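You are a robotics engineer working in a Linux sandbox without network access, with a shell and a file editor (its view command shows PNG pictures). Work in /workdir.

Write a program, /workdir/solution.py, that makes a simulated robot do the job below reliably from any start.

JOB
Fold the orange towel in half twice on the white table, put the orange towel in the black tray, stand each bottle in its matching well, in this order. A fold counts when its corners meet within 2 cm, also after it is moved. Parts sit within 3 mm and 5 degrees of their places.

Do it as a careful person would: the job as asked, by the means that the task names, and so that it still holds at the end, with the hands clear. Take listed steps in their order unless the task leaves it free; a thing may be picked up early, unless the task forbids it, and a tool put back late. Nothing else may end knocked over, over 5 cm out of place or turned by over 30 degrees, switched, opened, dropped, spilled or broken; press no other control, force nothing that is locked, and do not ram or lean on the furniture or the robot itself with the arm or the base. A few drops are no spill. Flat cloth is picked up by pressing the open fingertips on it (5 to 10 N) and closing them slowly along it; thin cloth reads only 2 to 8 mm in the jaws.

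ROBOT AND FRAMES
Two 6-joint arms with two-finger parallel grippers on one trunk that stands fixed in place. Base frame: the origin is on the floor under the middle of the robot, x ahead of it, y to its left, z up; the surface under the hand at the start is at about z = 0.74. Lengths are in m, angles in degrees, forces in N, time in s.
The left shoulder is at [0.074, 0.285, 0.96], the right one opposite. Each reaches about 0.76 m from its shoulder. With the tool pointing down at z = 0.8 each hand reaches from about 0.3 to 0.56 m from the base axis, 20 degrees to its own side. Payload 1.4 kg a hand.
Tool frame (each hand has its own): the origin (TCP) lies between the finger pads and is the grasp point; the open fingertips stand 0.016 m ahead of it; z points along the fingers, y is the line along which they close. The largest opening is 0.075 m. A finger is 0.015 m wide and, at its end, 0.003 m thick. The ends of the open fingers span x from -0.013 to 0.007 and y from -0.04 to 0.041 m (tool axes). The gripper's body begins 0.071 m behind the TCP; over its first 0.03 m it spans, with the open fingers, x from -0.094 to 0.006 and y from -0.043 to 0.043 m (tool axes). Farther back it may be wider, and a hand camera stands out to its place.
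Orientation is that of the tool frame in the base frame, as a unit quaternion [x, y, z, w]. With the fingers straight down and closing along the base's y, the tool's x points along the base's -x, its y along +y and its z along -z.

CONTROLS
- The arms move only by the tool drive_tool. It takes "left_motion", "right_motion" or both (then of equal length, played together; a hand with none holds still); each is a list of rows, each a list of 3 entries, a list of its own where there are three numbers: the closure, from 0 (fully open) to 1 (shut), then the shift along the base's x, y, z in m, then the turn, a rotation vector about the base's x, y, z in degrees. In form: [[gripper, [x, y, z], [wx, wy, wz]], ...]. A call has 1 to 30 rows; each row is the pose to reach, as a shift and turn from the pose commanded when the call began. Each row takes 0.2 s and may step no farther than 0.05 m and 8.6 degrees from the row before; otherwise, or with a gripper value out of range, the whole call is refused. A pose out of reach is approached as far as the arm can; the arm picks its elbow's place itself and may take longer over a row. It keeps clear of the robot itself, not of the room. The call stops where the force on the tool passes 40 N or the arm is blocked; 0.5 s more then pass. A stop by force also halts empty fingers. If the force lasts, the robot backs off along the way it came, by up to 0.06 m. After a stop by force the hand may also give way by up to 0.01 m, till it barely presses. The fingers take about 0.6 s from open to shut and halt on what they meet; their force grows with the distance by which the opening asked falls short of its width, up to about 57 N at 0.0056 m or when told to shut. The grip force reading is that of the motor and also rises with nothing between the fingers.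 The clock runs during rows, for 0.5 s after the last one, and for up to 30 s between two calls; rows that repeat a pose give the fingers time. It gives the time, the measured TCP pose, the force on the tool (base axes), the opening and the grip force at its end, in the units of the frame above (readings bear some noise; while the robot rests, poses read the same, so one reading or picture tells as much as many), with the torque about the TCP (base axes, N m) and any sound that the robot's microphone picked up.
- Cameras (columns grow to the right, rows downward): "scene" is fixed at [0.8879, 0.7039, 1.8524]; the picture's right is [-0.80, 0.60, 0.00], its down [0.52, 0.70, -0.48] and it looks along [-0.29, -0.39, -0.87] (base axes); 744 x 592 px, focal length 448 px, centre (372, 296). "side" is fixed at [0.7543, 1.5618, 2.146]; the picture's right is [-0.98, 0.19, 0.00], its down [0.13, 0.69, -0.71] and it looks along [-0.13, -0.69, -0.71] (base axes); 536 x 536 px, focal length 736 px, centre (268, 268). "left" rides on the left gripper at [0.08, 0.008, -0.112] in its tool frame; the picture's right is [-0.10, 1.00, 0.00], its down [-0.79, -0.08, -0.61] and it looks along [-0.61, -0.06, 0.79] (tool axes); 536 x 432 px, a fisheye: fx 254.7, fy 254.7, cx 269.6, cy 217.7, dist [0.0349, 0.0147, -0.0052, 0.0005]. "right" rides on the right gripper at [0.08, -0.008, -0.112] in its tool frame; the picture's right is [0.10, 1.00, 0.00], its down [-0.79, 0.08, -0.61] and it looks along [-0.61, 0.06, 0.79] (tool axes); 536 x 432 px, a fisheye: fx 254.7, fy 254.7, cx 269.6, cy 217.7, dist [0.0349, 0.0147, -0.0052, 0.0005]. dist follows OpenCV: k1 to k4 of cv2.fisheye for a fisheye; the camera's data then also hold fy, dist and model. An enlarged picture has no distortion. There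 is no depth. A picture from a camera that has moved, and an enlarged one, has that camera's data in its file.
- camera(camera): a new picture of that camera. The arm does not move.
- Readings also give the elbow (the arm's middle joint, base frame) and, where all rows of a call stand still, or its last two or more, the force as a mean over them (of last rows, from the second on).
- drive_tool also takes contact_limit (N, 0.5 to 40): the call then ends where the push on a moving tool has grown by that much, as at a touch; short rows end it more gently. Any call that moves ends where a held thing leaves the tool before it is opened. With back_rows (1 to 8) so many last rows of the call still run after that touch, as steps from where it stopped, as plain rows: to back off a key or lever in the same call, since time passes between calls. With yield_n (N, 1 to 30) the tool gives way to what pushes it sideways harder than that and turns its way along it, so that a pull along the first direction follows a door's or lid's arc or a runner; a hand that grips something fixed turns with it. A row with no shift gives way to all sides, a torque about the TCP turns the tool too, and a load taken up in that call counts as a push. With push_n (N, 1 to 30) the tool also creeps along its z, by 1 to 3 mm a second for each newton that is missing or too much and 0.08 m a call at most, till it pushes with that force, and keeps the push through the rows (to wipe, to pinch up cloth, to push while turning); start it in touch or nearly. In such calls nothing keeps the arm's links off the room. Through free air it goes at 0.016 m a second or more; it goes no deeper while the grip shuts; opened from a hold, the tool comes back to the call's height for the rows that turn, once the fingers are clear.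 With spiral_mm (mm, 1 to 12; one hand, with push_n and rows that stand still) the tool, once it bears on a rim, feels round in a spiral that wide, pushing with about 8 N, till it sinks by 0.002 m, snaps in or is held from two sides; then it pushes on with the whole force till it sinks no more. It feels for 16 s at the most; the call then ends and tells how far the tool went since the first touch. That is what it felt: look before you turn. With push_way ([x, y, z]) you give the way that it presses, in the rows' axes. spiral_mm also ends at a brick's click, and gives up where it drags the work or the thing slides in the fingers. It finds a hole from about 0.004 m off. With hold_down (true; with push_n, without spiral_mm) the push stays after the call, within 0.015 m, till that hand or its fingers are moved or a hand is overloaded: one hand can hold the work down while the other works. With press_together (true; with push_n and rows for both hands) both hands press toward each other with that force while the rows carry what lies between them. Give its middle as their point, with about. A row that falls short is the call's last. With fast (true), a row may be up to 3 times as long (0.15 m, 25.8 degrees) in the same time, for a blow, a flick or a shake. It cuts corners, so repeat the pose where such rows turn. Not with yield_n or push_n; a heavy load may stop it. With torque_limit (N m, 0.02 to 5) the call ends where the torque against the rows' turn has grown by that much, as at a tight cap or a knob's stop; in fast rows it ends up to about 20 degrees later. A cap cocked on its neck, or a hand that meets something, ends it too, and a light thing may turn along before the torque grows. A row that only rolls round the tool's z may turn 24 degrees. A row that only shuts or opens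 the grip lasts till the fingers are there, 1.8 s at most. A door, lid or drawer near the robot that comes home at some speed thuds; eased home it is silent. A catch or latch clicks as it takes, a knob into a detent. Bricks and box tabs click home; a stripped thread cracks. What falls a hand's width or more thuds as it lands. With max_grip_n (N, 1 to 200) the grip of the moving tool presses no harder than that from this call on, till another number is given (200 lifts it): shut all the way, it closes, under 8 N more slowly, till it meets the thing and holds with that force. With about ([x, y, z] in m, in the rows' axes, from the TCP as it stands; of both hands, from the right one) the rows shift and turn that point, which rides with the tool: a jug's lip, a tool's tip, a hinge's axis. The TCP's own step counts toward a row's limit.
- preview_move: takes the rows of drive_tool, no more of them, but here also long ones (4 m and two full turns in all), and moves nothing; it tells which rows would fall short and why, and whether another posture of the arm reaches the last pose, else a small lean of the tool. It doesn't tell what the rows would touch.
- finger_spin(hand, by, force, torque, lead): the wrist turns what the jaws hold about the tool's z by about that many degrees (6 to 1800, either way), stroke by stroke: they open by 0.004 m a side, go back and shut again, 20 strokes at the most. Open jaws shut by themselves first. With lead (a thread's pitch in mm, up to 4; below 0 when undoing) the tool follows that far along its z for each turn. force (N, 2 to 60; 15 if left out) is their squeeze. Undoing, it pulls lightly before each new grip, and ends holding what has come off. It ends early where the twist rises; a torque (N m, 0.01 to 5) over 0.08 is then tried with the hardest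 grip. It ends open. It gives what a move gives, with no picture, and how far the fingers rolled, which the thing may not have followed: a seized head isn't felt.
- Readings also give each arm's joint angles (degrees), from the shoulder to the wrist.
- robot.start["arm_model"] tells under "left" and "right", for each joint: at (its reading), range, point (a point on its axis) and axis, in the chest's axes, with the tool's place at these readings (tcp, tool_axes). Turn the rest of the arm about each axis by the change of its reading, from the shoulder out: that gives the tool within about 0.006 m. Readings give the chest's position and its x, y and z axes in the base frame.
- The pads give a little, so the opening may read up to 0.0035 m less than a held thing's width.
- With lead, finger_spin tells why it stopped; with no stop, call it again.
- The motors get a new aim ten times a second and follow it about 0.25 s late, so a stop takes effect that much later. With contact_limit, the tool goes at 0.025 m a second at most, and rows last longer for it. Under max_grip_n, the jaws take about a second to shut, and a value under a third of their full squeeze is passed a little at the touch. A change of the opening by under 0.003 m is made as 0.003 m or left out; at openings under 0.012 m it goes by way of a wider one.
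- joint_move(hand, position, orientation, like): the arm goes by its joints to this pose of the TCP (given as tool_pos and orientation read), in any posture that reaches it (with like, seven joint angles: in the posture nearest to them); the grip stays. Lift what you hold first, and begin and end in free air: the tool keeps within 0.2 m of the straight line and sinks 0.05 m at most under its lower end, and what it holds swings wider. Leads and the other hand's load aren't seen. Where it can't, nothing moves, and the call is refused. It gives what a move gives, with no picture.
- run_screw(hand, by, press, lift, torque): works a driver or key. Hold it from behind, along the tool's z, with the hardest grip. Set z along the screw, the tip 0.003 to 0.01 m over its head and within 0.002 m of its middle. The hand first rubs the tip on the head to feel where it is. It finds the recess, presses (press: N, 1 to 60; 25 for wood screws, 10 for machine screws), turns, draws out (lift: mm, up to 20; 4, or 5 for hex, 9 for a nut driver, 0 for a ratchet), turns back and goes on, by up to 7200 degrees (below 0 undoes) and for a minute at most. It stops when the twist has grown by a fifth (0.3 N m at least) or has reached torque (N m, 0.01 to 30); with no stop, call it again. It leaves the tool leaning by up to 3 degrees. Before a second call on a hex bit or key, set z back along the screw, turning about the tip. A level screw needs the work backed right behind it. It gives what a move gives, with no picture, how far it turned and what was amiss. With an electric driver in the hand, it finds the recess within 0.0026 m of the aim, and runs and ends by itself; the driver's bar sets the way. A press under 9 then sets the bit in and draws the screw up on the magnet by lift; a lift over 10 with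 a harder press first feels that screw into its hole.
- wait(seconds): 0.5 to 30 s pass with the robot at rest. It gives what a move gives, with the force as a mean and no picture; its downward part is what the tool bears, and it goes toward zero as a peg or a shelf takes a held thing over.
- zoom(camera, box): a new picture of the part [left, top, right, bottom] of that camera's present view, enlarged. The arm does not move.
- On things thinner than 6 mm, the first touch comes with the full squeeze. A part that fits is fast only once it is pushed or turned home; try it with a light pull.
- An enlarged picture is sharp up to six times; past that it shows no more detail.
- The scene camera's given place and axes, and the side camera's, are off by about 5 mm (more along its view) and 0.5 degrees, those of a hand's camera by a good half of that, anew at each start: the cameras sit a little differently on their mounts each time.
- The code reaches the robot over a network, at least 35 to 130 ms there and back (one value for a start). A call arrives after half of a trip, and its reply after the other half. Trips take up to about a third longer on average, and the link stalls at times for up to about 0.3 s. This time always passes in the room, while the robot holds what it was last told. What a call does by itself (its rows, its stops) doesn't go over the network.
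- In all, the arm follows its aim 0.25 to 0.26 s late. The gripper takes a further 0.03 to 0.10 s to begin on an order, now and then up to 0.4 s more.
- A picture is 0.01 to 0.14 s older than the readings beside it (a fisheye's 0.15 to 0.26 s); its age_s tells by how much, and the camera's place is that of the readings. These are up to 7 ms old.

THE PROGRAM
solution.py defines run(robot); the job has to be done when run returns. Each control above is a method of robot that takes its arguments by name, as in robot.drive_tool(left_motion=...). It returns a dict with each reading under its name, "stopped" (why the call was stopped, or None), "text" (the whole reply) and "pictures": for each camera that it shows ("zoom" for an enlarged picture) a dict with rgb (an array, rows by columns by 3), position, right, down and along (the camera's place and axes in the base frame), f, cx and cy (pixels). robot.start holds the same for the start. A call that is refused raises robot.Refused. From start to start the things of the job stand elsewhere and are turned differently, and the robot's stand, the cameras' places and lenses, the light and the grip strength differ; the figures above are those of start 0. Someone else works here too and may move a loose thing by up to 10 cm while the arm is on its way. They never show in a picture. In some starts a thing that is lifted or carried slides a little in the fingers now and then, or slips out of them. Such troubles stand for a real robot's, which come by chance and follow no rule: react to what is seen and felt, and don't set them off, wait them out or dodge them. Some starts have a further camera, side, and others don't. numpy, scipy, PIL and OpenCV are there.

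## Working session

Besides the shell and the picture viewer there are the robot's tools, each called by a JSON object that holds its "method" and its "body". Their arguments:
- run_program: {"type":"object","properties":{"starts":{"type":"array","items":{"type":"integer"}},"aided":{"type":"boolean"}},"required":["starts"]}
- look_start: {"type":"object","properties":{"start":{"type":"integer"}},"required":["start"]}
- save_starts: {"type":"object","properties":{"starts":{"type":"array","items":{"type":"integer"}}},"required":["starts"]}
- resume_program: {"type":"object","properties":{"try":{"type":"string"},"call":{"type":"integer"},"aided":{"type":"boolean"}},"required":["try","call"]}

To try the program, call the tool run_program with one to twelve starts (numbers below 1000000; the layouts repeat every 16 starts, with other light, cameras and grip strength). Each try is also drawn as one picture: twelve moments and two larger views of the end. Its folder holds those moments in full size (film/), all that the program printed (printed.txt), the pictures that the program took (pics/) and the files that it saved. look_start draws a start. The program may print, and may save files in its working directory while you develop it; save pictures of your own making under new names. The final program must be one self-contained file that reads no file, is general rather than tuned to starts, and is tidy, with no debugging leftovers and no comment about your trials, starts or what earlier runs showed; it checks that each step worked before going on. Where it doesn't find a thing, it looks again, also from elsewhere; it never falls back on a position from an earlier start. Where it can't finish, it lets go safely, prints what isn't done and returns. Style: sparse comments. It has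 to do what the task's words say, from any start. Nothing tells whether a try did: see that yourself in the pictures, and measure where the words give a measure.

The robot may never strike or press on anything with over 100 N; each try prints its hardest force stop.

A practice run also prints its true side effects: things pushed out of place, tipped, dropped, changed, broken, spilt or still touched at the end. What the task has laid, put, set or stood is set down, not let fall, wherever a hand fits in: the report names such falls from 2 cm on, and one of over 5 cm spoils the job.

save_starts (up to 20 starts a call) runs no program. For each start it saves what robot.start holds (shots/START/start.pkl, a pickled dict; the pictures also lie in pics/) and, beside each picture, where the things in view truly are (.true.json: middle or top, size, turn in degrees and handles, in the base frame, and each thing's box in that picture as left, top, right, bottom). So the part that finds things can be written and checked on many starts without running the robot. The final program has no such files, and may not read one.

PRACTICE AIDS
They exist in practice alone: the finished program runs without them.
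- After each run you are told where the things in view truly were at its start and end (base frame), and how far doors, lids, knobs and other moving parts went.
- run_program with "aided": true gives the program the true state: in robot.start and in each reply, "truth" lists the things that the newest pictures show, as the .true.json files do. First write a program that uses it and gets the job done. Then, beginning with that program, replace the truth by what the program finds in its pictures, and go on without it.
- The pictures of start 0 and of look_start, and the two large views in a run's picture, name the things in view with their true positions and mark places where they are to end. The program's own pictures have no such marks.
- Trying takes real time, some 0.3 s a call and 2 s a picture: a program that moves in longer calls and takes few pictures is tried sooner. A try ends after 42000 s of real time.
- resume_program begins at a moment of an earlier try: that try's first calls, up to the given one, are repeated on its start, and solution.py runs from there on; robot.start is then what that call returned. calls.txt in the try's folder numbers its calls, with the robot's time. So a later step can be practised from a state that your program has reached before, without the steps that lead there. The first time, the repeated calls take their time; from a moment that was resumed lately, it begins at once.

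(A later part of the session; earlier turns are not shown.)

```bash
cd /workdir && for d in runs/031_*; do echo $d; grep -c pull $d/log.txt; sed -n '/fold1/,$p' $d/log.txt | grep -vE 'shape|mount' | cut -c1-170 | head -50; done
```

```text
runs/031_start0
3
[75 p16] stage fold1
[79 p17] hover right [-12.8   5.7]
[83 p18] touch right floor 0.7464 miss [-4.3 -2.8] False (-2.9000 -3.5000 8.7000)
[88 p19] touch right floor 0.7467 miss [-0.7208  1.4512] False (-0.6000 -2.0000 5.0000)
[90 p19] held right 0.0025
[94 p20] hover left [ 2.8 -1.8]
[98 p21] touch left floor 0.7397 miss [-7.1 -4.1] False (-7.5000 3.2000 20.5000)
[103 p22] touch left floor 0.7400 miss [-1.4  2.3] False (-3.3000 2.1000 13.7000)
[104 p22] call left  [-1.7 -2.7 20. ] 1.8000 stopped in row 2 (left hand): the force on the tool passed its limit at 40 N (the readings are from after the stop); the comm
[105 p22] call left  [-7.6 -4.7 13.6] 4.3000 stopped in row 2 (left hand): the force on the tool passed its limit at 56 N (the readings are from after the stop); the comm
[106 p22] call left  [-4.6 -4.6 11.2] 3.3000 stopped in row 2 (left hand): the force on the tool passed its limit at 40 N (the readings are from after the stop); the comm
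[107 p22] held left 0.0022
[108 p22] call right astray [ 10.4  -3.1 -24.5] 4.3000 left hand out of reach, approached as far as the arm can: row 16 (row 16: the arm would meet the other arm; short b
[108 p22] call left astray [  7.1   2.4 -14. ] 3.4000 left hand out of reach, approached as far as the arm can: row 16 (row 16: the arm would meet the other arm; short by
[108 p22] crash Traceback (most recent call last):
  File "solution.py", line 1116, in run
    globals().get('stage', _run)(Proxy(robot))
    ~~~~~~~~~~~~~~~~~~~~~~~~~~~~^^^^^^^^^^^^^^
  File "solution.py", line 1007, in run
    job.fold_across(*edge)
    ~~~~~~~~~~~~~~~^^^^^^^
  File "solution.py", line 882, in fold_across
    self.carry({arm: [hold(arm, *leg) for leg in legs] for arm in corners}, 0.03)
    ~~~~~~~~~~^^^^^^^^^^^^^^^^^^^^^^^^^^^^^^^^^^^^^^^^^^^^^^^^^^^^^^^^^^^^^^^^^^^
  File "solution.py", line 862, in carry
    raise Setback('the towel left the fingers')
<run_path>.Setback: the towel left the fingers

runs/031_start1
3
[74 p15] stage fold1
[78 p16] hover right [-7.2 -3.2]
[82 p17] touch right floor 0.7461 miss [-3.3 -2.2] False (0.3000 1.0000 6.2000)
[84 p17] held right 0.0026
[88 p18] hover left [-3.2  2. ]
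[92 p19] touch left floor 0.7408 miss [-4.7 -3.3] False (-7.5000 0.6000 20.2000)
[97 p20] touch left floor 0.7411 miss [0.3225 0.8949] False (-6.0000 -0.7000 18.7000)
[98 p20] call left  [-1.  -0.6 21. ] 1.3000 stopped in row 2 (left hand): the force on the tool passed its limit at 48 N (the readings are from after the stop); the comma
[99 p20] call left  [-4.2 -1.  16.2] 1.8000 stopped in row 2 (left hand): the force on the tool passed its limit at 50 N (the readings are from after the stop); the comma
[100 p20] call left  [-2.   0.7 12.6] 1.5000 stopped in row 2 (left hand): the force on the tool passed its limit at 56 N (the readings are from after the stop); the comm
[101 p20] held left 0.0026
[104 p21] snap gaps03/12/all (340 338 493) ((232 431 774) (230 420 1126) (246 83 1106) (253 92 759))
[107 p22] lower right [0.301  0.0737] [0.2511 0.0762]
[109 p23] lower left [0.2953 0.4337] [0.2617 0.4434]
[109 p23] truth 87.4581 (((264 437) (412 420) (422 78) (250 82)) 0.6600)
[112 p24] lower right [-3.2  3.8]
[114 p25] lower left [-0.5     0.8333]
[115 p25] call right astray [13.2  5.2  7.7] 1.8000 right hand out of reach, approached as far as the arm can: row 2 (row 2: the arm would meet the robot's body; short by
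[115 p25] call left  [-1.  -7.3 -0.2] 1.3000 right hand out of reach, approached as far as the arm can: row 2 (row 2: the arm would meet the robot's body; short by 0.015 
[116 p26] snap gaps03/12/all (356 357 364) ((256 438 744) (274 433 757) (275 76 771) (247 82 743))
[118 p26] call right astray [  37.    -0.9 -113. ] 16.4000 right hand out of reach, approached as far as the arm can: row 1 (row 1: the arm would meet the robot's body; s
[118 p26] call left astray [  13.8   -0.8 -115. ] 10.4000 right hand out of reach, approached as far as the arm can: row 1 (row 1: the arm would meet the robot's body; sh
[119 p26] stage fold2
[122 p27] oblong (0.3763 0.2016) 0.9425 87.3697
[123 p28] snap gaps03/12/all (359 352 360) ((258 439 744) (271 431 751) (264 79 756) (238 81 743))
[127 p29] hover left [-4.2  4.2]
[131 p30] touch left floor 0.7413 miss [-1.7  2.9] False (-1.1000 -0.6000 7.2000)
[133 p30] held left 0.0038
[136 p31] lower [-5.7  0.3]
[138 p32] snap gaps03/12/all (15 7 27) ((241 84 752) (255 75 755) (260 71 752) (235 74 743))
[140 p32] stage stow
[146 p34] oblong (0.1860 0.1970) 0.9521 86.7567
[147 p35] snap gaps03/12/all (16 7 27) ((240 85 753) (254 75 754) (260 71 752) (235 74 743))
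[152 p36] hover right [-6.7 -6.7]
[156 p37] touch right floor 0.7425 miss [ 0.9 -2. ] False (-1.6000 -2.4000 7.6000)
[158 p37] held right 0.0093
[159 p37] call right astray [ -2.   -5.9 -13. ] 3.1000 
[160 p38] snap gaps03/12/all (59 10 59) ((230 145 966) (247 138 978) (257 137 977) (262 100 944))
[162 p38] call right astray [ 1.7  3.5 14.2] 1.4000 
[163 p39] snap gaps03/12/all (21 9 36) ((339 -234 773) (357 -239 786) (366 -238 785) (346 -245 756))
[169 p41] snap gaps03/12/all (13 10 33) ((337 -235 755) (354 -253 759) (363 -255 755) (339 -245 747))
[169 p41] end 230.5000
runs/031_start12
3
[77 p16] stage fold1
[81 p17] hover right [-4.   7.8]
[85 p18] touch right floor 0.7472 miss [-3.2 -2.9] False (-2.5000 -3.4000 6.4000)
[90 p19] touch right floor 0.7476 miss [-0.2992 -0.8347] False (0.9000 2.0000 4.2000)
[92 p19] held right 0.0021
[96 p20] hover left [-12.7   6.7]
[100 p21] touch left floor 0.7468 miss [-3.7 -7.2] False (-10.1000 -2.5000 22.7000)
[105 p22] touch left floor 0.7475 miss [-0.0647 -0.4956] False (-6.1000 -2.0000 15.9000)
[107 p22] held left 0.0000
[107 p22] crash Traceback (most recent call last):
  File "solution.py", line 1116, in run
    globals().get('stage', _run)(Proxy(robot))
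    ~~~~~~~~~~~~~~~~~~~~~~~~~~~~^^^^^^^^^^^^^^
  File "solution.py", line 1007, in run
    job.fold_across(*edge)
    ~~~~~~~~~~~~~~~^^^^^^^
  File "solution.py", line 872, in fold_across
    pinch(arm, corner, offset, scoop_rot(arm, corner.tip + offset, way(across - 90), across), 0.06)
    ~~~~~^^^^^^^^^^^^^^^^^^^^^^^^^^^^^^^^^^^^^^^^^^^^^^^^^^^^^^^^^^^^^^^^^^^^^^^^^^^^^^^^^^^^^^^^^^
  File "solution.py", line 754, in pinch
    raise Setback('the fingers did not catch the towel')
<run_path>.Setback: the fingers did not catch the towel

runs/031_start3
4
[84 p16] stage fold1
[88 p17] hover right [ -2.7 -13.7]
[92 p18] touch right floor 0.7478 miss [-6.  -9.5] False (-1.3000 -1.0000 7.5000)
[97 p19] touch right floor 0.7479 miss [-1.   1.5] False (-2.0000 -2.9000 5.0000)
[99 p19] held right 0.0025
[103 p20] hover left [-2.5 -5.2]
[107 p21] touch left floor 0.7432 miss [-2.4 -6.3] False (-4.6000 0.5000 13.1000)
[112 p22] touch left floor 0.7436 miss [-0.6  1.7] False (-3.1000 0.5000 8.8000)
[114 p22] held left 0.0025
[117 p23] snap gaps03/12/all (335 355 494) ((235 92 1118) (242 82 773) (236 437 773) (251 427 1126))
[120 p24] lower right [0.3032 0.0673] [0.2615 0.0696]
[122 p25] lower left [0.3039 0.4387] [0.2646 0.4387]
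[122 p25] truth 89.6020 (((420 81) (262 76) (279 432) (440 417)) 0.6400)
[125 p26] lower right [-1.7  7.3]
[127 p27] lower left [-0.7  2.7]
[129 p28] snap gaps03/12/all (347 356 356) ((269 82 766) (256 76 744) (273 432 743) (289 428 759))
[131 p28] call right astray [  21.7    0.4 -115.4] 17.6000 right hand out of reach, approached as far as the arm can: row 1 (row 1: the arm would meet the robot's body; s
[131 p28] call left astray [  16.9    0.6 -112.3] 8.7000 right hand out of reach, approached as far as the arm can: row 1 (row 1: the arm would meet the robot's body; sho
[132 p28] stage fold2
[135 p29] oblong (0.3704 0.1966) 0.9410 90.0000
[136 p30] snap gaps03/12/all (345 358 358) ((268 82 750) (256 76 744) (275 433 743) (285 427 752))
[140 p31] hover left [-1.7 -3.3]
[144 p32] touch left floor 0.7438 miss [1.463  0.7884] False (-1.8000 -0.2000 8.3000)
[146 p32] held left 0.0039
[149 p33] lower [-6.7 -8.7]
[151 p34] snap gaps03/12/all (9 31 31) ((266 78 749) (256 72 743) (254 96 763) (273 75 754))
[153 p34] stage stow
[159 p36] oblong (0.1881 0.1912) 0.9521 89.2355
[160 p37] snap gaps03/12/all (9 31 31) ((266 79 749) (256 72 743) (255 96 763) (273 75 754))
[165 p38] hover right [ -0.7 -17.7]
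[169 p39] touch right floor 0.7440 miss [-1.4 -5.4] False (-1.6000 -2.0000 5.0000)
[174 p40] touch right floor 0.7447 miss [-2.5 -5.2] False (-0.5000 0.4000 2.8000)
[179 p41] touch right floor 0.7473 miss [-1.5 -3.8] False (-0.4000 0.6000 3.6000)
[184 p42] touch right floor 0.7484 miss [-1.  -2.3] False (-0.8000 -0.4000 3.4000)
[186 p42] held right 0.0088
[187 p42] call right astray [ -1.9  -3.8 -14.9] 2.9000 
[188 p43] snap gaps03/12/all (14 30 30) ((264 120 962) (257 107 959) (250 136 956) (268 126 974))
[190 p43] call right astray [ 3.2  2.4 17.3] 1.8000 
[191 p44] snap gaps03/12/all (15 24 28) ((357 -236 782) (347 -245 779) (343 -222 783) (365 -229 793))
[197 p46] snap gaps03/12/all (12 28 29) ((348 -247 753) (331 -250 749) (339 -230 767) (358 -248 759))
[197 p46] end 252.7000
```

```bash
cd /workdir && ls && ls src dev && wc -l src/*.py && cat src/a_geometry.py src/b_view.py
```

```text
dev
pics
runs
shots
solution.py
src
start0
dev:
b.sh
base.py
batch.sh
crop.py
dbg.py
dbg2.py
e1.py
e10.py
e11.py
e12.py
e13.py
e14.py
e15.py
e16.py
e2.py
e3.py
e4.py
e5.py
e6.py
e7.py
e8.py
e9.py
last.sh
mk.sh
mont.py
off.py
p.py
pulls.py
r.sh
s_level.py
see.py
starts
t6.sh
t_cam.py
t_kin.py
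t_top.py
tip.py
top.py
truths.py

src:
a_geometry.py
b_view.py
c_things.py
d_arm.py
e_cloth.py
f_towel.py
h_run.py
   78 src/a_geometry.py
  119 src/b_view.py
  176 src/c_things.py
  241 src/d_arm.py
  149 src/e_cloth.py
  212 src/f_towel.py
   36 src/h_run.py
 1011 total
"""Folds a towel twice, lays it in the tray and stands the bottles in their wells."""
import itertools
import math
from collections import namedtuple

import cv2
import numpy as np
from scipy.spatial.transform import Rotation as Rot

TABLE = 0.74
MAX_OPEN = 0.075
UP = np.array([0.0, 0.0, 1.0])
DOWN_POSE = np.diag([-1.0, 1.0, -1.0])
TIPS = np.array([0.0, 0.0, 0.016])
FINGER = np.array([[0.004, 0, 0.016], [0.004, 0.003, 0.016], [-0.003, 0, 0.016], [0.006, 0.025, -0.05],
                   [0.006, 0.025, -0.065], [0.006, 0, -0.065], [-0.07, 0, -0.065]])


class Setback(Exception):
    """A step did not work out and has to be begun anew."""


def unit(v):
    v = np.asarray(v, float)
    return v / (np.linalg.norm(v, axis=-1, keepdims=True) + 1e-12)


def dist(a, b):
    return float(np.linalg.norm(np.asarray(a, float) - np.asarray(b, float)))


def at(xy, z):
    xy = np.asarray(xy, float)[..., :2]
    return np.concatenate([xy, np.broadcast_to(z, xy.shape[:-1])[..., None]], -1)


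def heading(v):
    return math.degrees(math.atan2(v[1], v[0]))


def way(deg):
    return np.stack([np.cos(np.radians(deg)), np.sin(np.radians(deg))], -1)


def wrap(deg, period=360.0):
    return (deg + period / 2) % period - period / 2


def turn(axis, deg):
    return cv2.Rodrigues(unit(axis) * math.radians(deg))[0]


def angle(r0, r1):
    return math.degrees(math.acos(np.clip((np.trace(r0.T @ r1) - 1) / 2, -1, 1)))


def lattice(low, high, cell):
    return np.stack(np.meshgrid(*(np.arange(a, b, cell) for a, b in zip(low, high))), -1)


def ramp(x, zero, one):
    return np.clip((x - zero) / (one - zero), 0, 1)


def tool_rot(yaw, tilt=0.0):
    """Fingers down, leaning by tilt towards yaw, closing level and across yaw."""
    return turn(UP, yaw) @ turn([0, 1, 0], -tilt) @ DOWN_POSE


def leaning(toward, deg):
    """Swings fingers that point down by deg towards a heading."""
    return turn(at(way(toward - 90), 0), deg)


def closure(width):
    return float(np.clip(1 - width / MAX_OPEN, 0, 1))


HUES = {'orange': (19, 11), 'red': (358, 12), 'yellow': (44, 13), 'green': (130, 40), 'blue': (220, 30)}


def balance(rgb):
    """Colour of white in a picture, from its brighter, pale pixels."""
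    p = rgb.reshape(-1, 3)[::5].astype(float)
    top = p.max(1)
    p = p[(p.min(1) > 0.55 * top) & (top < 250)]
    level = p.mean(1)
    return np.median(p[level >= np.percentile(level, 60)], 0)


class View:
    """A picture with its camera."""

    def __init__(self, pic, white):
        self.pos = np.array(pic['position'], float)
        self.rot = Rot.from_matrix(np.array([pic['right'], pic['down'], pic['along']], float).T).as_matrix()
        self.f, self.c = float(pic['f']), np.array([pic['cx'], pic['cy']], float) - 0.5
        self.k = np.array(pic['dist'], float) if pic.get('model') == 'fisheye' else None
        self.rgb = cv2.GaussianBlur((pic['rgb'] / white).astype(np.float32), (0, 0), 0.7 if self.k is not None else 1.2)
        self.hsv = cv2.cvtColor(self.rgb, cv2.COLOR_RGB2HSV)
        rows, cols = self.rgb.shape[:2]
        self.clear = np.zeros((rows, cols), np.uint8)
        self.clear[2:-2, 2:-2] = 1
        if self.k is not None:
            self.clear[np.linalg.norm(lattice((0, 0), (cols, rows), 1) - self.c, axis=-1) > 1.08 * self.f] = 0

    def _bent(self, t):
        k = self.k
        return t * (1 + t * t * (k[0] + t * t * (k[1] + t * t * (k[2] + t * t * k[3]))))

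    def project(self, points):
        p = (np.asarray(points, float) - self.pos) @ self.rot
        if self.k is None:
            return self.c + self.f * p[..., :2] / np.maximum(p[..., 2:], 1e-2)
        r = np.hypot(p[..., :1], p[..., 1:2]) + 1e-12
        return self.c + self.f * p[..., :2] / r * self._bent(np.minimum(np.arctan2(r, p[..., 2:]), 1.7))

    def hide(self, points, rim=0.02):
        """Marks the hull of these points as covered."""
        hull = cv2.convexHull(self.project(points).round().astype(np.int32))
        cv2.fillConvexPoly(self.clear, hull, 0)
        cv2.polylines(self.clear, [hull], True, 0, max(1, int(2 * rim * self.f)))

    def pick(self, image, pixels):
        u = np.asarray(pixels, np.float32)
        flat = u.reshape(-1, u.shape[-2], 2)
        out = cv2.remap(image.astype(np.float32), flat[..., 0], flat[..., 1], cv2.INTER_LINEAR)
        return out.reshape(u.shape[:-1] + image.shape[2:])

    def sample(self, image, points):
        return self.pick(image, self.project(points))

    def tint(self, name):
        """How well each pixel matches a colour, from 0 to 1."""
        hue, colour, light = np.moveaxis(self.hsv, -1, 0)
        if name == 'black':
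            return ramp(light, 0.42, 0.28) * ramp(colour * light, 0.16, 0.1)
        if name == 'white':
            return ramp(light, 0.3, 0.45) * ramp(colour, 0.36, 0.24)
        middle, span = HUES[name]
        return ramp(np.abs(wrap(hue - middle)), span + 2, span - 2) * ramp(colour, 0.34, 0.5) * ramp(light, 0.08, 0.16)

    def match(self, parts, places):
        """Score of a pattern at each place; a part is (weight, image, points as seen from the place)."""
        score = 0.0
        for weight, image, points in parts:
            u = self.project(places[..., None, :] + points)
            seen = self.pick(self.clear, u)
            score = score + weight * (self.pick(image, u) * seen).sum(-1) / np.maximum(seen.sum(-1), 0.7 * seen.shape[-1])
        return score

    def fit(self, outline, spread):
        """Parameters that lay a model's lines on the picture's edges, and the share that found an edge.

        outline(parameters) lists (points, sign): the left of the line is brighter (1), darker (-1) or just other (0).
        """
        spread = np.asarray(spread, float)
        logs = np.log(self.rgb + 0.08)
        draws = np.random.default_rng(0).standard_normal((900, len(spread)))

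        def trace(z):
            lines = [(self.project(points), sign) for points, sign in outline(z * spread)]
            return (np.concatenate([(u[1:] + u[:-1]) / 2 for u, _ in lines]),
                    np.concatenate([unit(np.diff(u, axis=0)) @ [[0, -1], [1, 0]] for u, _ in lines]),
                    np.concatenate([[sign] * (len(u) - 1) for u, sign in lines]))

        z, width = np.zeros(len(spread)), 1.2
        pixel = max(1.0, self.f / 450)
        for _ in range(2):
            u, normal, sign = trace(z)
            slope = np.stack([((trace(z + 0.05 * e)[0] - u) * normal).sum(1) / 0.05 for e in np.eye(len(z))]) / pixel
            seen = self.pick(self.clear, u) > 0.99
            if seen.sum() < 10:
                return z * spread, 0.0
            u, normal, sign, slope = u[seen], normal[seen], sign[seen], slope[:, seen]
            reach = int(np.clip(2.5 * width * np.linalg.norm(slope, axis=0).max(), 6, 45))
            ticks = np.arange(-reach, reach + 0.1, 0.5)
            line = u[:, None] + pixel * ticks[:, None] * normal[:, None]
            step = pixel * normal[:, None]
            ahead, behind = self.pick(logs, line + step), self.pick(logs, line - step)
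            change = np.where(sign[:, None] == 0, np.linalg.norm(ahead - behind, axis=-1),
                              sign[:, None] * (ahead.max(-1) - behind.max(-1)))
            edges = np.maximum(change, 0) / (np.abs(change) + 0.2) * self.pick(self.clear, line)
            mean, scatter = z.copy(), np.eye(len(z)) * width
            for _ in range(7):
                tries = mean + draws @ scatter
                shifts = (tries - z) @ slope
                blur = max(0.4, 0.3 * shifts.std(0).mean())
                soft = (edges[:, None] * np.exp(-0.5 * ((ticks[:, None] - ticks) / blur) ** 2)).max(-1)
                found = soft[np.arange(len(u)), np.clip(np.round(2 * (shifts + reach)).astype(int), 0, len(ticks) - 1)]
                best = np.argsort(0.5 * (tries ** 2).sum(1) - 100 * found.mean(1))[:40]
                mean = tries[best].mean(0)
                scatter = 1.3 * np.linalg.cholesky(np.cov(tries[best].T).reshape(len(z), -1) + 1e-6 * np.eye(len(z))).T
            z, width = mean, 0.5
        return z * spread, float((found[best[0]] > 0.25).mean())
```

```bash
cd /workdir && cat src/c_things.py
```

```text
SIZES = {'green': (0.021, 0.09), 'yellow': (0.020, 0.10), 'blue': (0.018, 0.10), 'red': (0.020, 0.11), 'white': (0.021, 0.11)}
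CAP_RADIUS, CAP_HEIGHT, NECK = 0.0127, 0.022, 0.034
TRAY_HALF, RIM, TRAY_FLOOR = np.array([0.14, 0.155]), 0.03, 0.004
WELL_PITCH, WELL_ROW, BAY = 0.0536, 0.119, -0.033
SIDE = 0.357


def hide_hand(view, pos, rot, width):
    for side in (1, -1):
        view.hide(pos + ((FINGER + [0, width / 2, 0]) * [1, side, 1]) @ rot.T, 0.03)
    view.hide(pos + np.array([[0.006, y, z] for y in (-0.055, 0.055) for z in (-0.058, -0.08, -0.11, -0.14)]) @ rot.T)


def box_rim(half, count=6):
    ends = half * np.array([[1, 1], [-1, 1], [-1, -1], [1, -1], [1, 1]])
    return np.concatenate([np.linspace(a, b, count, endpoint=False) for a, b in zip(ends, ends[1:])])


class Tray:
    """The tray: its middle at the height of the rim, its turn and the colours of its wells."""

    def __init__(self, middle, yaw, colours=None):
        self.middle, self.rot, self.colours, self.lean = middle, turn(UP, yaw), colours, np.zeros(3)

    @classmethod
    def find(cls, view, colours=None):
        """Finds the whole tray in a picture; its lean tells how far the camera is out of true."""
        black = view.tint('black')
        rings = cv2.GaussianBlur(1 - black, (0, 0), 2)
        wells = np.array([[(i - 2) * WELL_PITCH + x, WELL_ROW + y, 0] for i in range(5) for x, y in 0.022 * way(np.arange(0, 360, 90))])
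        best = (0.0, None, None)
        for yaw, rise in itertools.product(range(-15, 16, 5), (-0.03, 0, 0.03)):
            rot, places = turn(UP, yaw), at(lattice((0.18, -0.36), (0.64, 0.16), 0.009), TABLE + RIM + rise)
            score = view.match([(1, black, at(box_rim(TRAY_HALF - 0.008), 0) @ rot.T), (0.7, rings, wells @ rot.T),
                                (-1, black, at(box_rim(TRAY_HALF + 0.016), -RIM / 2) @ rot.T)], places)
            best = max(best, (score.max(), places.reshape(-1, 3)[score.argmax()], yaw), key=lambda b: b[0])
        if best[0] < 0.6:
            return None
        tray = cls(best[1], best[2], colours)
        for spread in (0.02, 0.015, 0.008):
            tray.refine(view, tray.sides(view), spread, 0.04)
        if colours is None:
            circles = [tray.circle(i, 0.023, 0, np.arange(0, 360, 15)) for i in range(5)]
            tints = {name: view.sample(view.tint(name), circles).mean(1) for name in SIZES}
            tray.colours = max(itertools.permutations(SIZES), key=lambda order: sum(tints[n][i] for i, n in enumerate(order)))
            if min(tints[n][i] for i, n in enumerate(tray.colours)) < 0.2:
                return None
        if tray.refine(view, tray.sides(view) + tray.rings(), 0.004, 0.02) < 0.7:
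            return None
        tray.lean = np.cross(tray.rot[:, 2], UP)
        level = cv2.Rodrigues(tray.lean)[0]
        tray.middle, tray.rot = view.pos + level @ (tray.middle - view.pos), level @ tray.rot
        return tray

    def place(self, x, y, z=0.0):
        return self.middle + self.rot @ [x, y, z]

    def well(self, colour):
        return self.place((self.colours.index(colour) - 2) * WELL_PITCH, WELL_ROW)

    def circle(self, i, radius, z, angles):
        return self.place((i - 2) * WELL_PITCH, WELL_ROW) + at(radius * way(angles), z) @ self.rot.T

    def rings(self, colours=SIZES):
        angles, lines = np.linspace(0, 360, 25), []
        for name in colours:
            i, radius = self.colours.index(name), SIZES[name][0]
            lines += [(self.circle(i, radius + 0.0053, 0, angles), 1), (self.circle(i, radius + 0.001, -0.002, -angles), 1)]
        return lines

    def sides(self, view):
        ends = box_rim(TRAY_HALF, 1)
        eye = (view.pos - self.middle) @ self.rot[:, :2]
        return [(self.middle + at(np.linspace(a, b, 25)[1:-1], -RIM * ((eye - a) @ (a + b) > 0)) @ self.rot.T, -1)
                for a, b in zip(ends, np.roll(ends, -1, 0))]

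    def refine(self, view, lines, spread, lean):
        """Fits some of the tray's lines to the picture and gives the share of them that was found."""
        pivot = np.concatenate([points for points, _ in lines]).mean(0)
        moved = lambda p, x: (p - pivot) @ cv2.Rodrigues(x[3:])[0].T + pivot + x[:3]
        x, found = view.fit(lambda x: [(moved(p, x), sign) for p, sign in lines], [spread] * 3 + [lean, lean, max(lean, 0.02)])
        if found > 0.5:
            self.middle, self.rot = moved(self.middle, x), cv2.Rodrigues(x[3:])[0] @ self.rot
        return found

    def gap(self, points):
        """Level distance of points from the tray, below zero within it."""
        return (np.abs((at(points, 0) - self.middle) @ self.rot[:, :2]) - TRAY_HALF).max(-1)


class Bottle:
    """A bottle: the middle of its foot and the way from there to its cap."""

    def __init__(self, colour, foot=None, axis=UP):
        self.colour, self.foot, self.axis = colour, foot, axis
        self.radius, self.height = SIZES[colour]

    @property
    def upright(self):
        return self.axis[2] > 0.9

    def point(self, height):
        return self.foot + self.axis * height

    @staticmethod
    def around(view, foot, axis, radius, heights, angles):
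        """Points round the axis, angles counting from the side that faces the camera."""
        rel = view.pos - foot
        front = unit(rel - (rel @ axis)[..., None] * axis)[..., None, :]
        heights, angles = (a.reshape(-1, 1) for a in np.broadcast_arrays(np.array(heights), np.radians(angles)))
        return heights * axis + radius * (np.cos(angles) * front + np.sin(angles) * np.cross(axis, front))

    def hull(self, view):
        angles = np.arange(0, 360, 30)
        return self.foot + np.concatenate([self.around(view, self.foot, self.axis, r, z, angles) for r, z in
                                           ((self.radius, 0), (self.radius, self.height - NECK), (CAP_RADIUS, self.height))])

    def outline(self, view, foot, axis, sunk=0.0):
        rel = view.pos - foot
        away = np.linalg.norm(np.cross(rel, axis))
        body, cap = (math.degrees(math.acos(min(0.9, r / away))) for r in (self.radius, CAP_RADIUS))
        r, top, neck, span = self.radius, self.height, self.height - CAP_HEIGHT, np.linspace
        shaft = span(sunk + 0.003, top - NECK - 0.002, 9)
        lines = [(r, shaft, body, 0), (r, shaft, -body, 0), (r, top - NECK, span(-body, body, 7), 0),
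                 (CAP_RADIUS, span(neck, top, 6), cap, -1), (CAP_RADIUS, span(top, neck, 6), -cap, -1),
                 (CAP_RADIUS, top, span(cap, 360 - cap if rel @ axis > top else -cap, 11), -1),
                 (CAP_RADIUS, neck, span(-cap, cap, 9), -1)]
        if not sunk:
            lines.append((r, 0, span(-body, body if rel @ axis > 0 else body - 360, 13), 0))
        return [(foot + self.around(view, foot, axis, *line[:3]), line[3]) for line in lines]

    def score(self, view, feet, axis):
        """How much the picture looks like this bottle with its foot at each of these places."""
        black, tint = view.tint('black'), view.tint(self.colour)
        ring = lambda *args: self.around(view, feet, axis, *args)
        shaft, top = np.linspace(0.008, self.height - NECK, 4)[:, None], self.height
        parts = [(1, tint, ring(self.radius, shaft, [-45, 0, 45])),
                 (1, black, ring(CAP_RADIUS * 0.7, [[top - 0.014], [top - 0.003]], [-80, 0, 80])),
                 (-0.8, black, ring(CAP_RADIUS * 1.6, [top - 0.012, top - 0.012, top + 0.008, top + 0.008], [90, -90, 150, -150]))]
        if self.colour == 'white':
            return view.match(parts, feet) - 0.1
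        return view.match(parts + [(-0.5, tint, ring(self.radius * 1.4, shaft, [-90, 90]))], feet)

    def search(self, view, places, axes=(UP,)):
        """The best match among these places, and its score."""
        best = (-1.0, None)
        for axis in axes:
            feet = places.reshape(-1, 3) + UP * self.radius * (1 - axis[2]) - at(axis, 0) * self.height / 2
            score = self.score(view, feet, axis)
            best = max(best, (score.max(), Bottle(self.colour, feet[score.argmax()], axis)), key=lambda b: b[0])
        return best

    def refine(self, view, spread=0.005, lean=0.02, sunk=0.0):
        """Fits the outline to the picture and gives the share of it that was found."""
        across = unit(np.cross(self.axis, view.pos - self.foot))
        middle = self.point(self.height / 2)

        def pose(x):
            axis = unit(self.axis + x[3] * across + x[4] * np.cross(self.axis, across))
            return middle + x[:3] - axis * self.height / 2, axis

        x, found = view.fit(lambda x: self.outline(view, *pose(x), sunk), [spread, spread, min(spread, 0.005), lean, lean])
        if found > 0.5:
            self.foot, self.axis = pose(x)
        return found

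    def gap(self, points):
        """Distance of points from the bottle's surface."""
        rel = points - self.foot
        along = rel @ self.axis
        out = np.linalg.norm(rel - along[..., None] * self.axis, axis=-1)
        gaps = [np.hypot(np.maximum(out - r, 0), np.maximum(np.maximum(along - top, -along), 0)) + np.minimum(np.maximum(out - r, along - top), 0)
                for r, top in ((self.radius, self.height - NECK + 0.004), (CAP_RADIUS, self.height))]
        return np.minimum(*gaps)
```

```bash
cd /workdir && cat src/d_arm.py
```

```text
class Kinematics:
    """Closed-form reach of one arm, with lengths taken from the arm model."""

    def __init__(self, model, chest):
        p, axes = np.array(model['point']), np.array(model['axis'])
        self.base, self.height = p[0][:2] + chest[:2], p[1][2] + chest[2]
        self.offset = dist(p[1][:2], p[0][:2])
        self.upper, self.fore = dist(p[3], p[1]), dist(p[4], p[3])
        self.kink = model['at'][3] - math.degrees(math.acos(unit(p[3] - p[1]) @ unit(p[4] - p[3])))
        centre = p[6] + axes[6] * ((p[5] - p[6]) @ axes[6])
        self.wrist = dist(centre, p[4])
        self.centre = np.array(model['tool_axes']) @ (centre - np.array(model['tcp']))

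    def margin(self, pos, rot):
        """Room left to the nearest limit, in degrees or, for the stretch, millimetres."""
        w = pos + rot @ self.centre
        swing = math.atan2(w[1] - self.base[1], w[0] - self.base[0])
        c, s = math.cos(swing), math.sin(swing)
        x, y, z = (np.array([[c, s, 0], [-s, c, 0], [0, 0, 1]]) @ rot).T
        pitch = math.atan2(z[0], z[2]) % (2 * math.pi)
        out = math.hypot(w[0] - self.base[0], w[1] - self.base[1]) - self.offset - self.wrist * math.sin(pitch)
        up = w[2] - self.height - self.wrist * math.cos(pitch)
        span = math.hypot(out, up)
        bend = math.acos(max(-1, min(1, (span ** 2 - self.upper ** 2 - self.fore ** 2) / (2 * self.upper * self.fore))))
        shoulder = math.degrees(math.atan2(out, up) - math.atan2(self.fore * math.sin(bend), self.upper + self.fore * math.cos(bend)))
        elbow = math.degrees(bend) + self.kink
        roll = math.atan2(*(v[0] * math.cos(pitch) - v[2] * math.sin(pitch) for v in (y, x)))
        return min(1000 * (self.upper + self.fore - span), 170 - elbow, 88 - abs(math.degrees(pitch) - shoulder - elbow),
                   88 - abs(math.degrees(math.asin(z[1] * 0.999))), 124 - abs(math.degrees(roll)),
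                   118 - shoulder, shoulder + 60, 120 - abs(math.degrees(swing)))


def between(a, b, t):
    """A pose between two; the hand turns about the vertical the way that faces away from the robot."""
    first, last = (Rot.from_matrix(pose[1] @ DOWN_POSE).as_euler('YXZ') for pose in (a, b))
    if angle(a[1], b[1]) < 60:
        rot = Rot.from_rotvec(Rot.from_matrix(b[1] @ a[1].T).as_rotvec() * t).as_matrix() @ a[1]
    else:
        rot = Rot.from_euler('YXZ', first + (last - first) * t).as_matrix() @ DOWN_POSE
    return a[0] + (b[0] - a[0]) * t, rot


class Arm:
    """One arm: keeps the commanded pose, turns paths into rows and looks through the hand's camera."""

    def __init__(self, rig, hand):
        self.rig, self.hand = rig, hand
        start = rig.robot.start
        self.kin = Kinematics(start['arm_model'][hand], np.array(start['chest position']))
        self.white, self.floor = balance(start['pictures'][hand]['rgb']), TABLE
        self.bias, self.offset, self.mount, self.calibrated = np.zeros(3), np.zeros(3), np.zeros(3), 0.85
        self.aim, self.aim_rot, self.grip = self.pos, self.rot, closure(self.width)

    def true(self, pos, rot, sign=1):
        """A pose as read with the joints' offsets taken out or, with sign -1, the other way round."""
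        wrist = pos + rot @ self.kin.centre - rot[:, 2] * self.kin.wrist
        fix = cv2.Rodrigues(sign * turn(UP, self.radial(wrist)) @ self.bias)[0]
        return wrist + fix @ (pos - wrist) + sign * self.offset, fix @ rot

    def correct(self, lean=np.zeros(3), offset=np.zeros(3)):
        aim = self.true(self.aim, self.aim_rot, -1)
        self.bias, self.offset = self.bias + lean @ turn(UP, self.radial(self.pos)), self.offset + offset
        self.aim, self.aim_rot = self.true(*aim)

    def margin(self, pos, rot):
        return self.kin.margin(*self.true(pos, rot, -1))

    @property
    def read(self):
        last = self.rig.last
        return np.array(last[self.hand + '_tool_pos'], float), Rot.from_quat(last[self.hand + '_orientation']).as_matrix()

    @property
    def pos(self):
        return self.true(*self.read)[0]

    @property
    def rot(self):
        return self.true(*self.read)[1]

    @property
    def width(self):
        return float(self.rig.last[self.hand + '_width'])

    @property
    def tips(self):
        return self.pos + self.rot @ TIPS

    @property
    def lowest(self):
        return self.tips[2] - abs(self.rot[2, 1]) * self.width / 2

    def radial(self, point):
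        return heading(point[:2] - self.kin.base)

    def eased(self, point, rot, need=16, about=TIPS):
        """The pose that puts a point of the tool here, leaned no more than the reach asks for."""
        best = (-1e9, None)
        for deg in sorted(range(-30, 80, 2), key=abs):
            lean = leaning(self.radial(point), deg) @ rot
            pos = point - lean @ about
            best = max(best, (self.margin(pos, lean) - 0.02 * abs(deg), (pos, lean)), key=lambda b: b[0])
            if best[0] > need:
                break
        return best[1]

    def steps(self, path, step=0.04, count=None):
        """Poses one row apart along a path of (position, rotation)."""
        poses, a = [], (self.aim, self.aim_rot)
        for b in path:
            n = count or max(1, math.ceil(dist(a[0], b[0]) / step - 1e-6), math.ceil(angle(a[1], b[1]) / 7.4))
            while True:
                leg = [between(a, b, i / n) for i in range(n + 1)]
                if max(angle(u[1], v[1]) for u, v in zip(leg, leg[1:])) <= 7.5:
                    break
                n += 1
            poses, a = poses + leg[1:], b
        return poses

    def rows(self, poses):
        origin, turned = self.true(self.aim, self.aim_rot, -1)
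        return [[self.grip, (pos - origin).tolist(), Rot.from_matrix(rot @ turned.T).as_rotvec(degrees=True).tolist()]
                for pos, rot in (self.true(*pose, -1) for pose in poses)]

    def follow(self, path, step=0.04, **options):
        return self.rig.play({self: self.steps(path, step)}, **options)

    def shift(self, by, step=0.02, **options):
        return self.follow([(self.aim + by, self.aim_rot)], step, **options)

    def settle(self, pos, within=0.001):
        """Makes up for the give of the joints."""
        for _ in range(3):
            if dist(pos, self.pos) > within:
                self.shift(pos - self.pos)

    def travel(self, pos, rot, width=None):
        """Goes to a pose by way of a height that is clear of all things."""
        if width is not None:
            self.grip = closure(width)
        a, b = (self.aim, self.aim_rot), (pos, rot)
        if dist(a[0][:2], b[0][:2]) > 0.03 or angle(a[1], b[1]) > 25:
            corners = [a] + [(at(p, max(p[2], TABLE + 0.17 + 0.06 * abs(r[2, 0]))), r) for p, r in (a, b)] + [b]
        else:
            corners = [a, b]
        path = []
        for u, v in zip(corners, corners[1:]):
            n = math.ceil(max(dist(u[0], v[0]) / 0.04, angle(u[1], v[1]) / 6.5) - 1e-3)
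            path += [self.eased(*between(u, v, (i + 1) / n), 10, np.zeros(3)) for i in range(n)]
        return self.follow(path[:-1] + [b], 0.044)

    def open(self, width, rows=2, **options):
        self.grip = closure(width)
        return self.rig.play({self: [(self.aim, self.aim_rot)] * rows}, **options)

    def look(self, box=None, rest=True):
        if rest:
            self.rig.wait()
        robot = self.rig.robot
        pic = robot.zoom(camera=self.hand, box=box)['pictures']['zoom'] if box else robot.camera(camera=self.hand)['pictures'][self.hand]
        view, (pos, rot) = View(pic, self.white), self.read
        view.pos, view.rot = self.pos + self.rot @ ((view.pos - pos) @ rot + self.mount), self.rot @ rot.T @ view.rot
        if not box and self.width > 0.055 and self.calibrated < 0.95:
            self.calibrate(view)
        hide_hand(view, self.pos, self.rot, self.width)
        return view

    def overlook(self, points):
        """Looks at these points from where the camera best takes them in."""
        middle, best = points.mean(0), (-1e9, None)
        for back, z, tilt, spin in itertools.product(np.arange(-0.06, 0.31, 0.03), np.arange(0.93, 1.14, 0.025),
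                                                     range(0, 46, 5), (0, -30, 30)):
            out = self.radial(middle)
            pos, rot = at(middle[:2] - back * way(out), z), leaning(out, tilt) @ tool_rot(out + spin)
            if pos[0] < 0.2 or self.margin(pos, rot) < 12:
                continue
            rays = unit((points - pos) @ rot - [0.08, 0, -0.112])
            ahead = np.degrees(np.arctan2(-rays[:, 0], rays[:, 2]))
            seen = ramp(ahead, -10, -4) * ramp(ahead, np.where(np.abs(rays[:, 1]) < 0.17, 48, 32), 26) * (np.abs(rays[:, 1]) < 0.7)
            eye = pos + rot @ [0.08, 0, -0.112] - middle
            score = seen.mean() - 0.003 * math.degrees(math.acos(unit(eye)[2])) - 0.2 * np.linalg.norm(eye) - 0.0003 * abs(spin)
            best = max(best, (score, (pos, rot)), key=lambda b: b[0])
        self.travel(*best[1], MAX_OPEN)
        return self.look()

    def calibrate(self, view):
        """Measures how the camera sits on its mount from the outline of the open fingers."""
        corners = np.array([[-0.0186, 0.0228], [0.0022, 0.0043], [0.0019, 0.0014], [-0.0074, 0.0013], [-0.0327, 0.0062]])
        edge = np.concatenate([np.linspace(a, b, 4, endpoint=False) for a, b in zip(corners, corners[1:])])
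        edge, pos, rot = at(edge + [0, self.width / 2], TIPS[2]), self.pos, self.rot
        x, found = view.fit(lambda x: [(pos + (e + at(x, 0)) @ rot.T, 1) for e in (edge[::-1], edge * [1, -1, 1])], [0.003, 0.003])
        if found > self.calibrated:
            self.mount, self.calibrated = self.mount - at(x, 0), found
            view.pos = view.pos - rot @ at(x, 0)
            LOG('mount', self.hand, 1000 * self.mount, found)

    def park(self):
        side = math.copysign(1, self.kin.base[1])
        self.travel(*self.eased(np.array([0.28, 0.42 * side, 0.98]), tool_rot(20 * side)), MAX_OPEN)


class Rig:
    """Both arms and the latest readings."""

    def __init__(self, robot):
        self.robot, self.last = robot, robot.start
        self.left, self.right = Arm(self, 'left'), Arm(self, 'right')

    def play(self, plans, pressing=False, **options):
        """Runs poses on one or both arms; tells whether they got there."""
        n = max(len(poses) for poses in plans.values())
        for i in range(0, n, 30):
            parts = {arm: (poses + poses[-1:] * n)[i:min(n, i + 30)] for arm, poses in plans.items()}
            self.last = self.robot.drive_tool(**options, **{arm.hand + '_motion': arm.rows(poses) for arm, poses in parts.items()})
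            arrived = not self.last['stopped']
            for arm, poses in parts.items():
                arm.aim, arm.aim_rot = poses[-1]
                astray = not pressing and (dist(arm.pos, arm.aim) > 0.014 or angle(arm.rot, arm.aim_rot) > 3.5)
                LOG('call', arm, astray)
                if astray or self.last['stopped']:
                    arm.aim, arm.aim_rot, arrived = arm.pos, arm.rot, False
            if not arrived:
                return False
        return True

    def together(self, paths, step=0.03, **options):
        """Moves both arms through paths of equally many legs, leg by leg in step."""
        plans, start = {arm: [] for arm in paths}, {arm: (arm.aim, arm.aim_rot) for arm in paths}
        for legs in zip(*paths.values()):
            n = max(len(arm.steps([leg], step)) for arm, leg in zip(paths, legs))
            for arm, leg in zip(paths, legs):
                plans[arm] += arm.steps([leg], count=n)
                arm.aim, arm.aim_rot = leg
        for arm in paths:
            arm.aim, arm.aim_rot = start[arm]
        return self.play(plans, **options)

    def wait(self):
        self.last = self.robot.wait(seconds=0.5)
```

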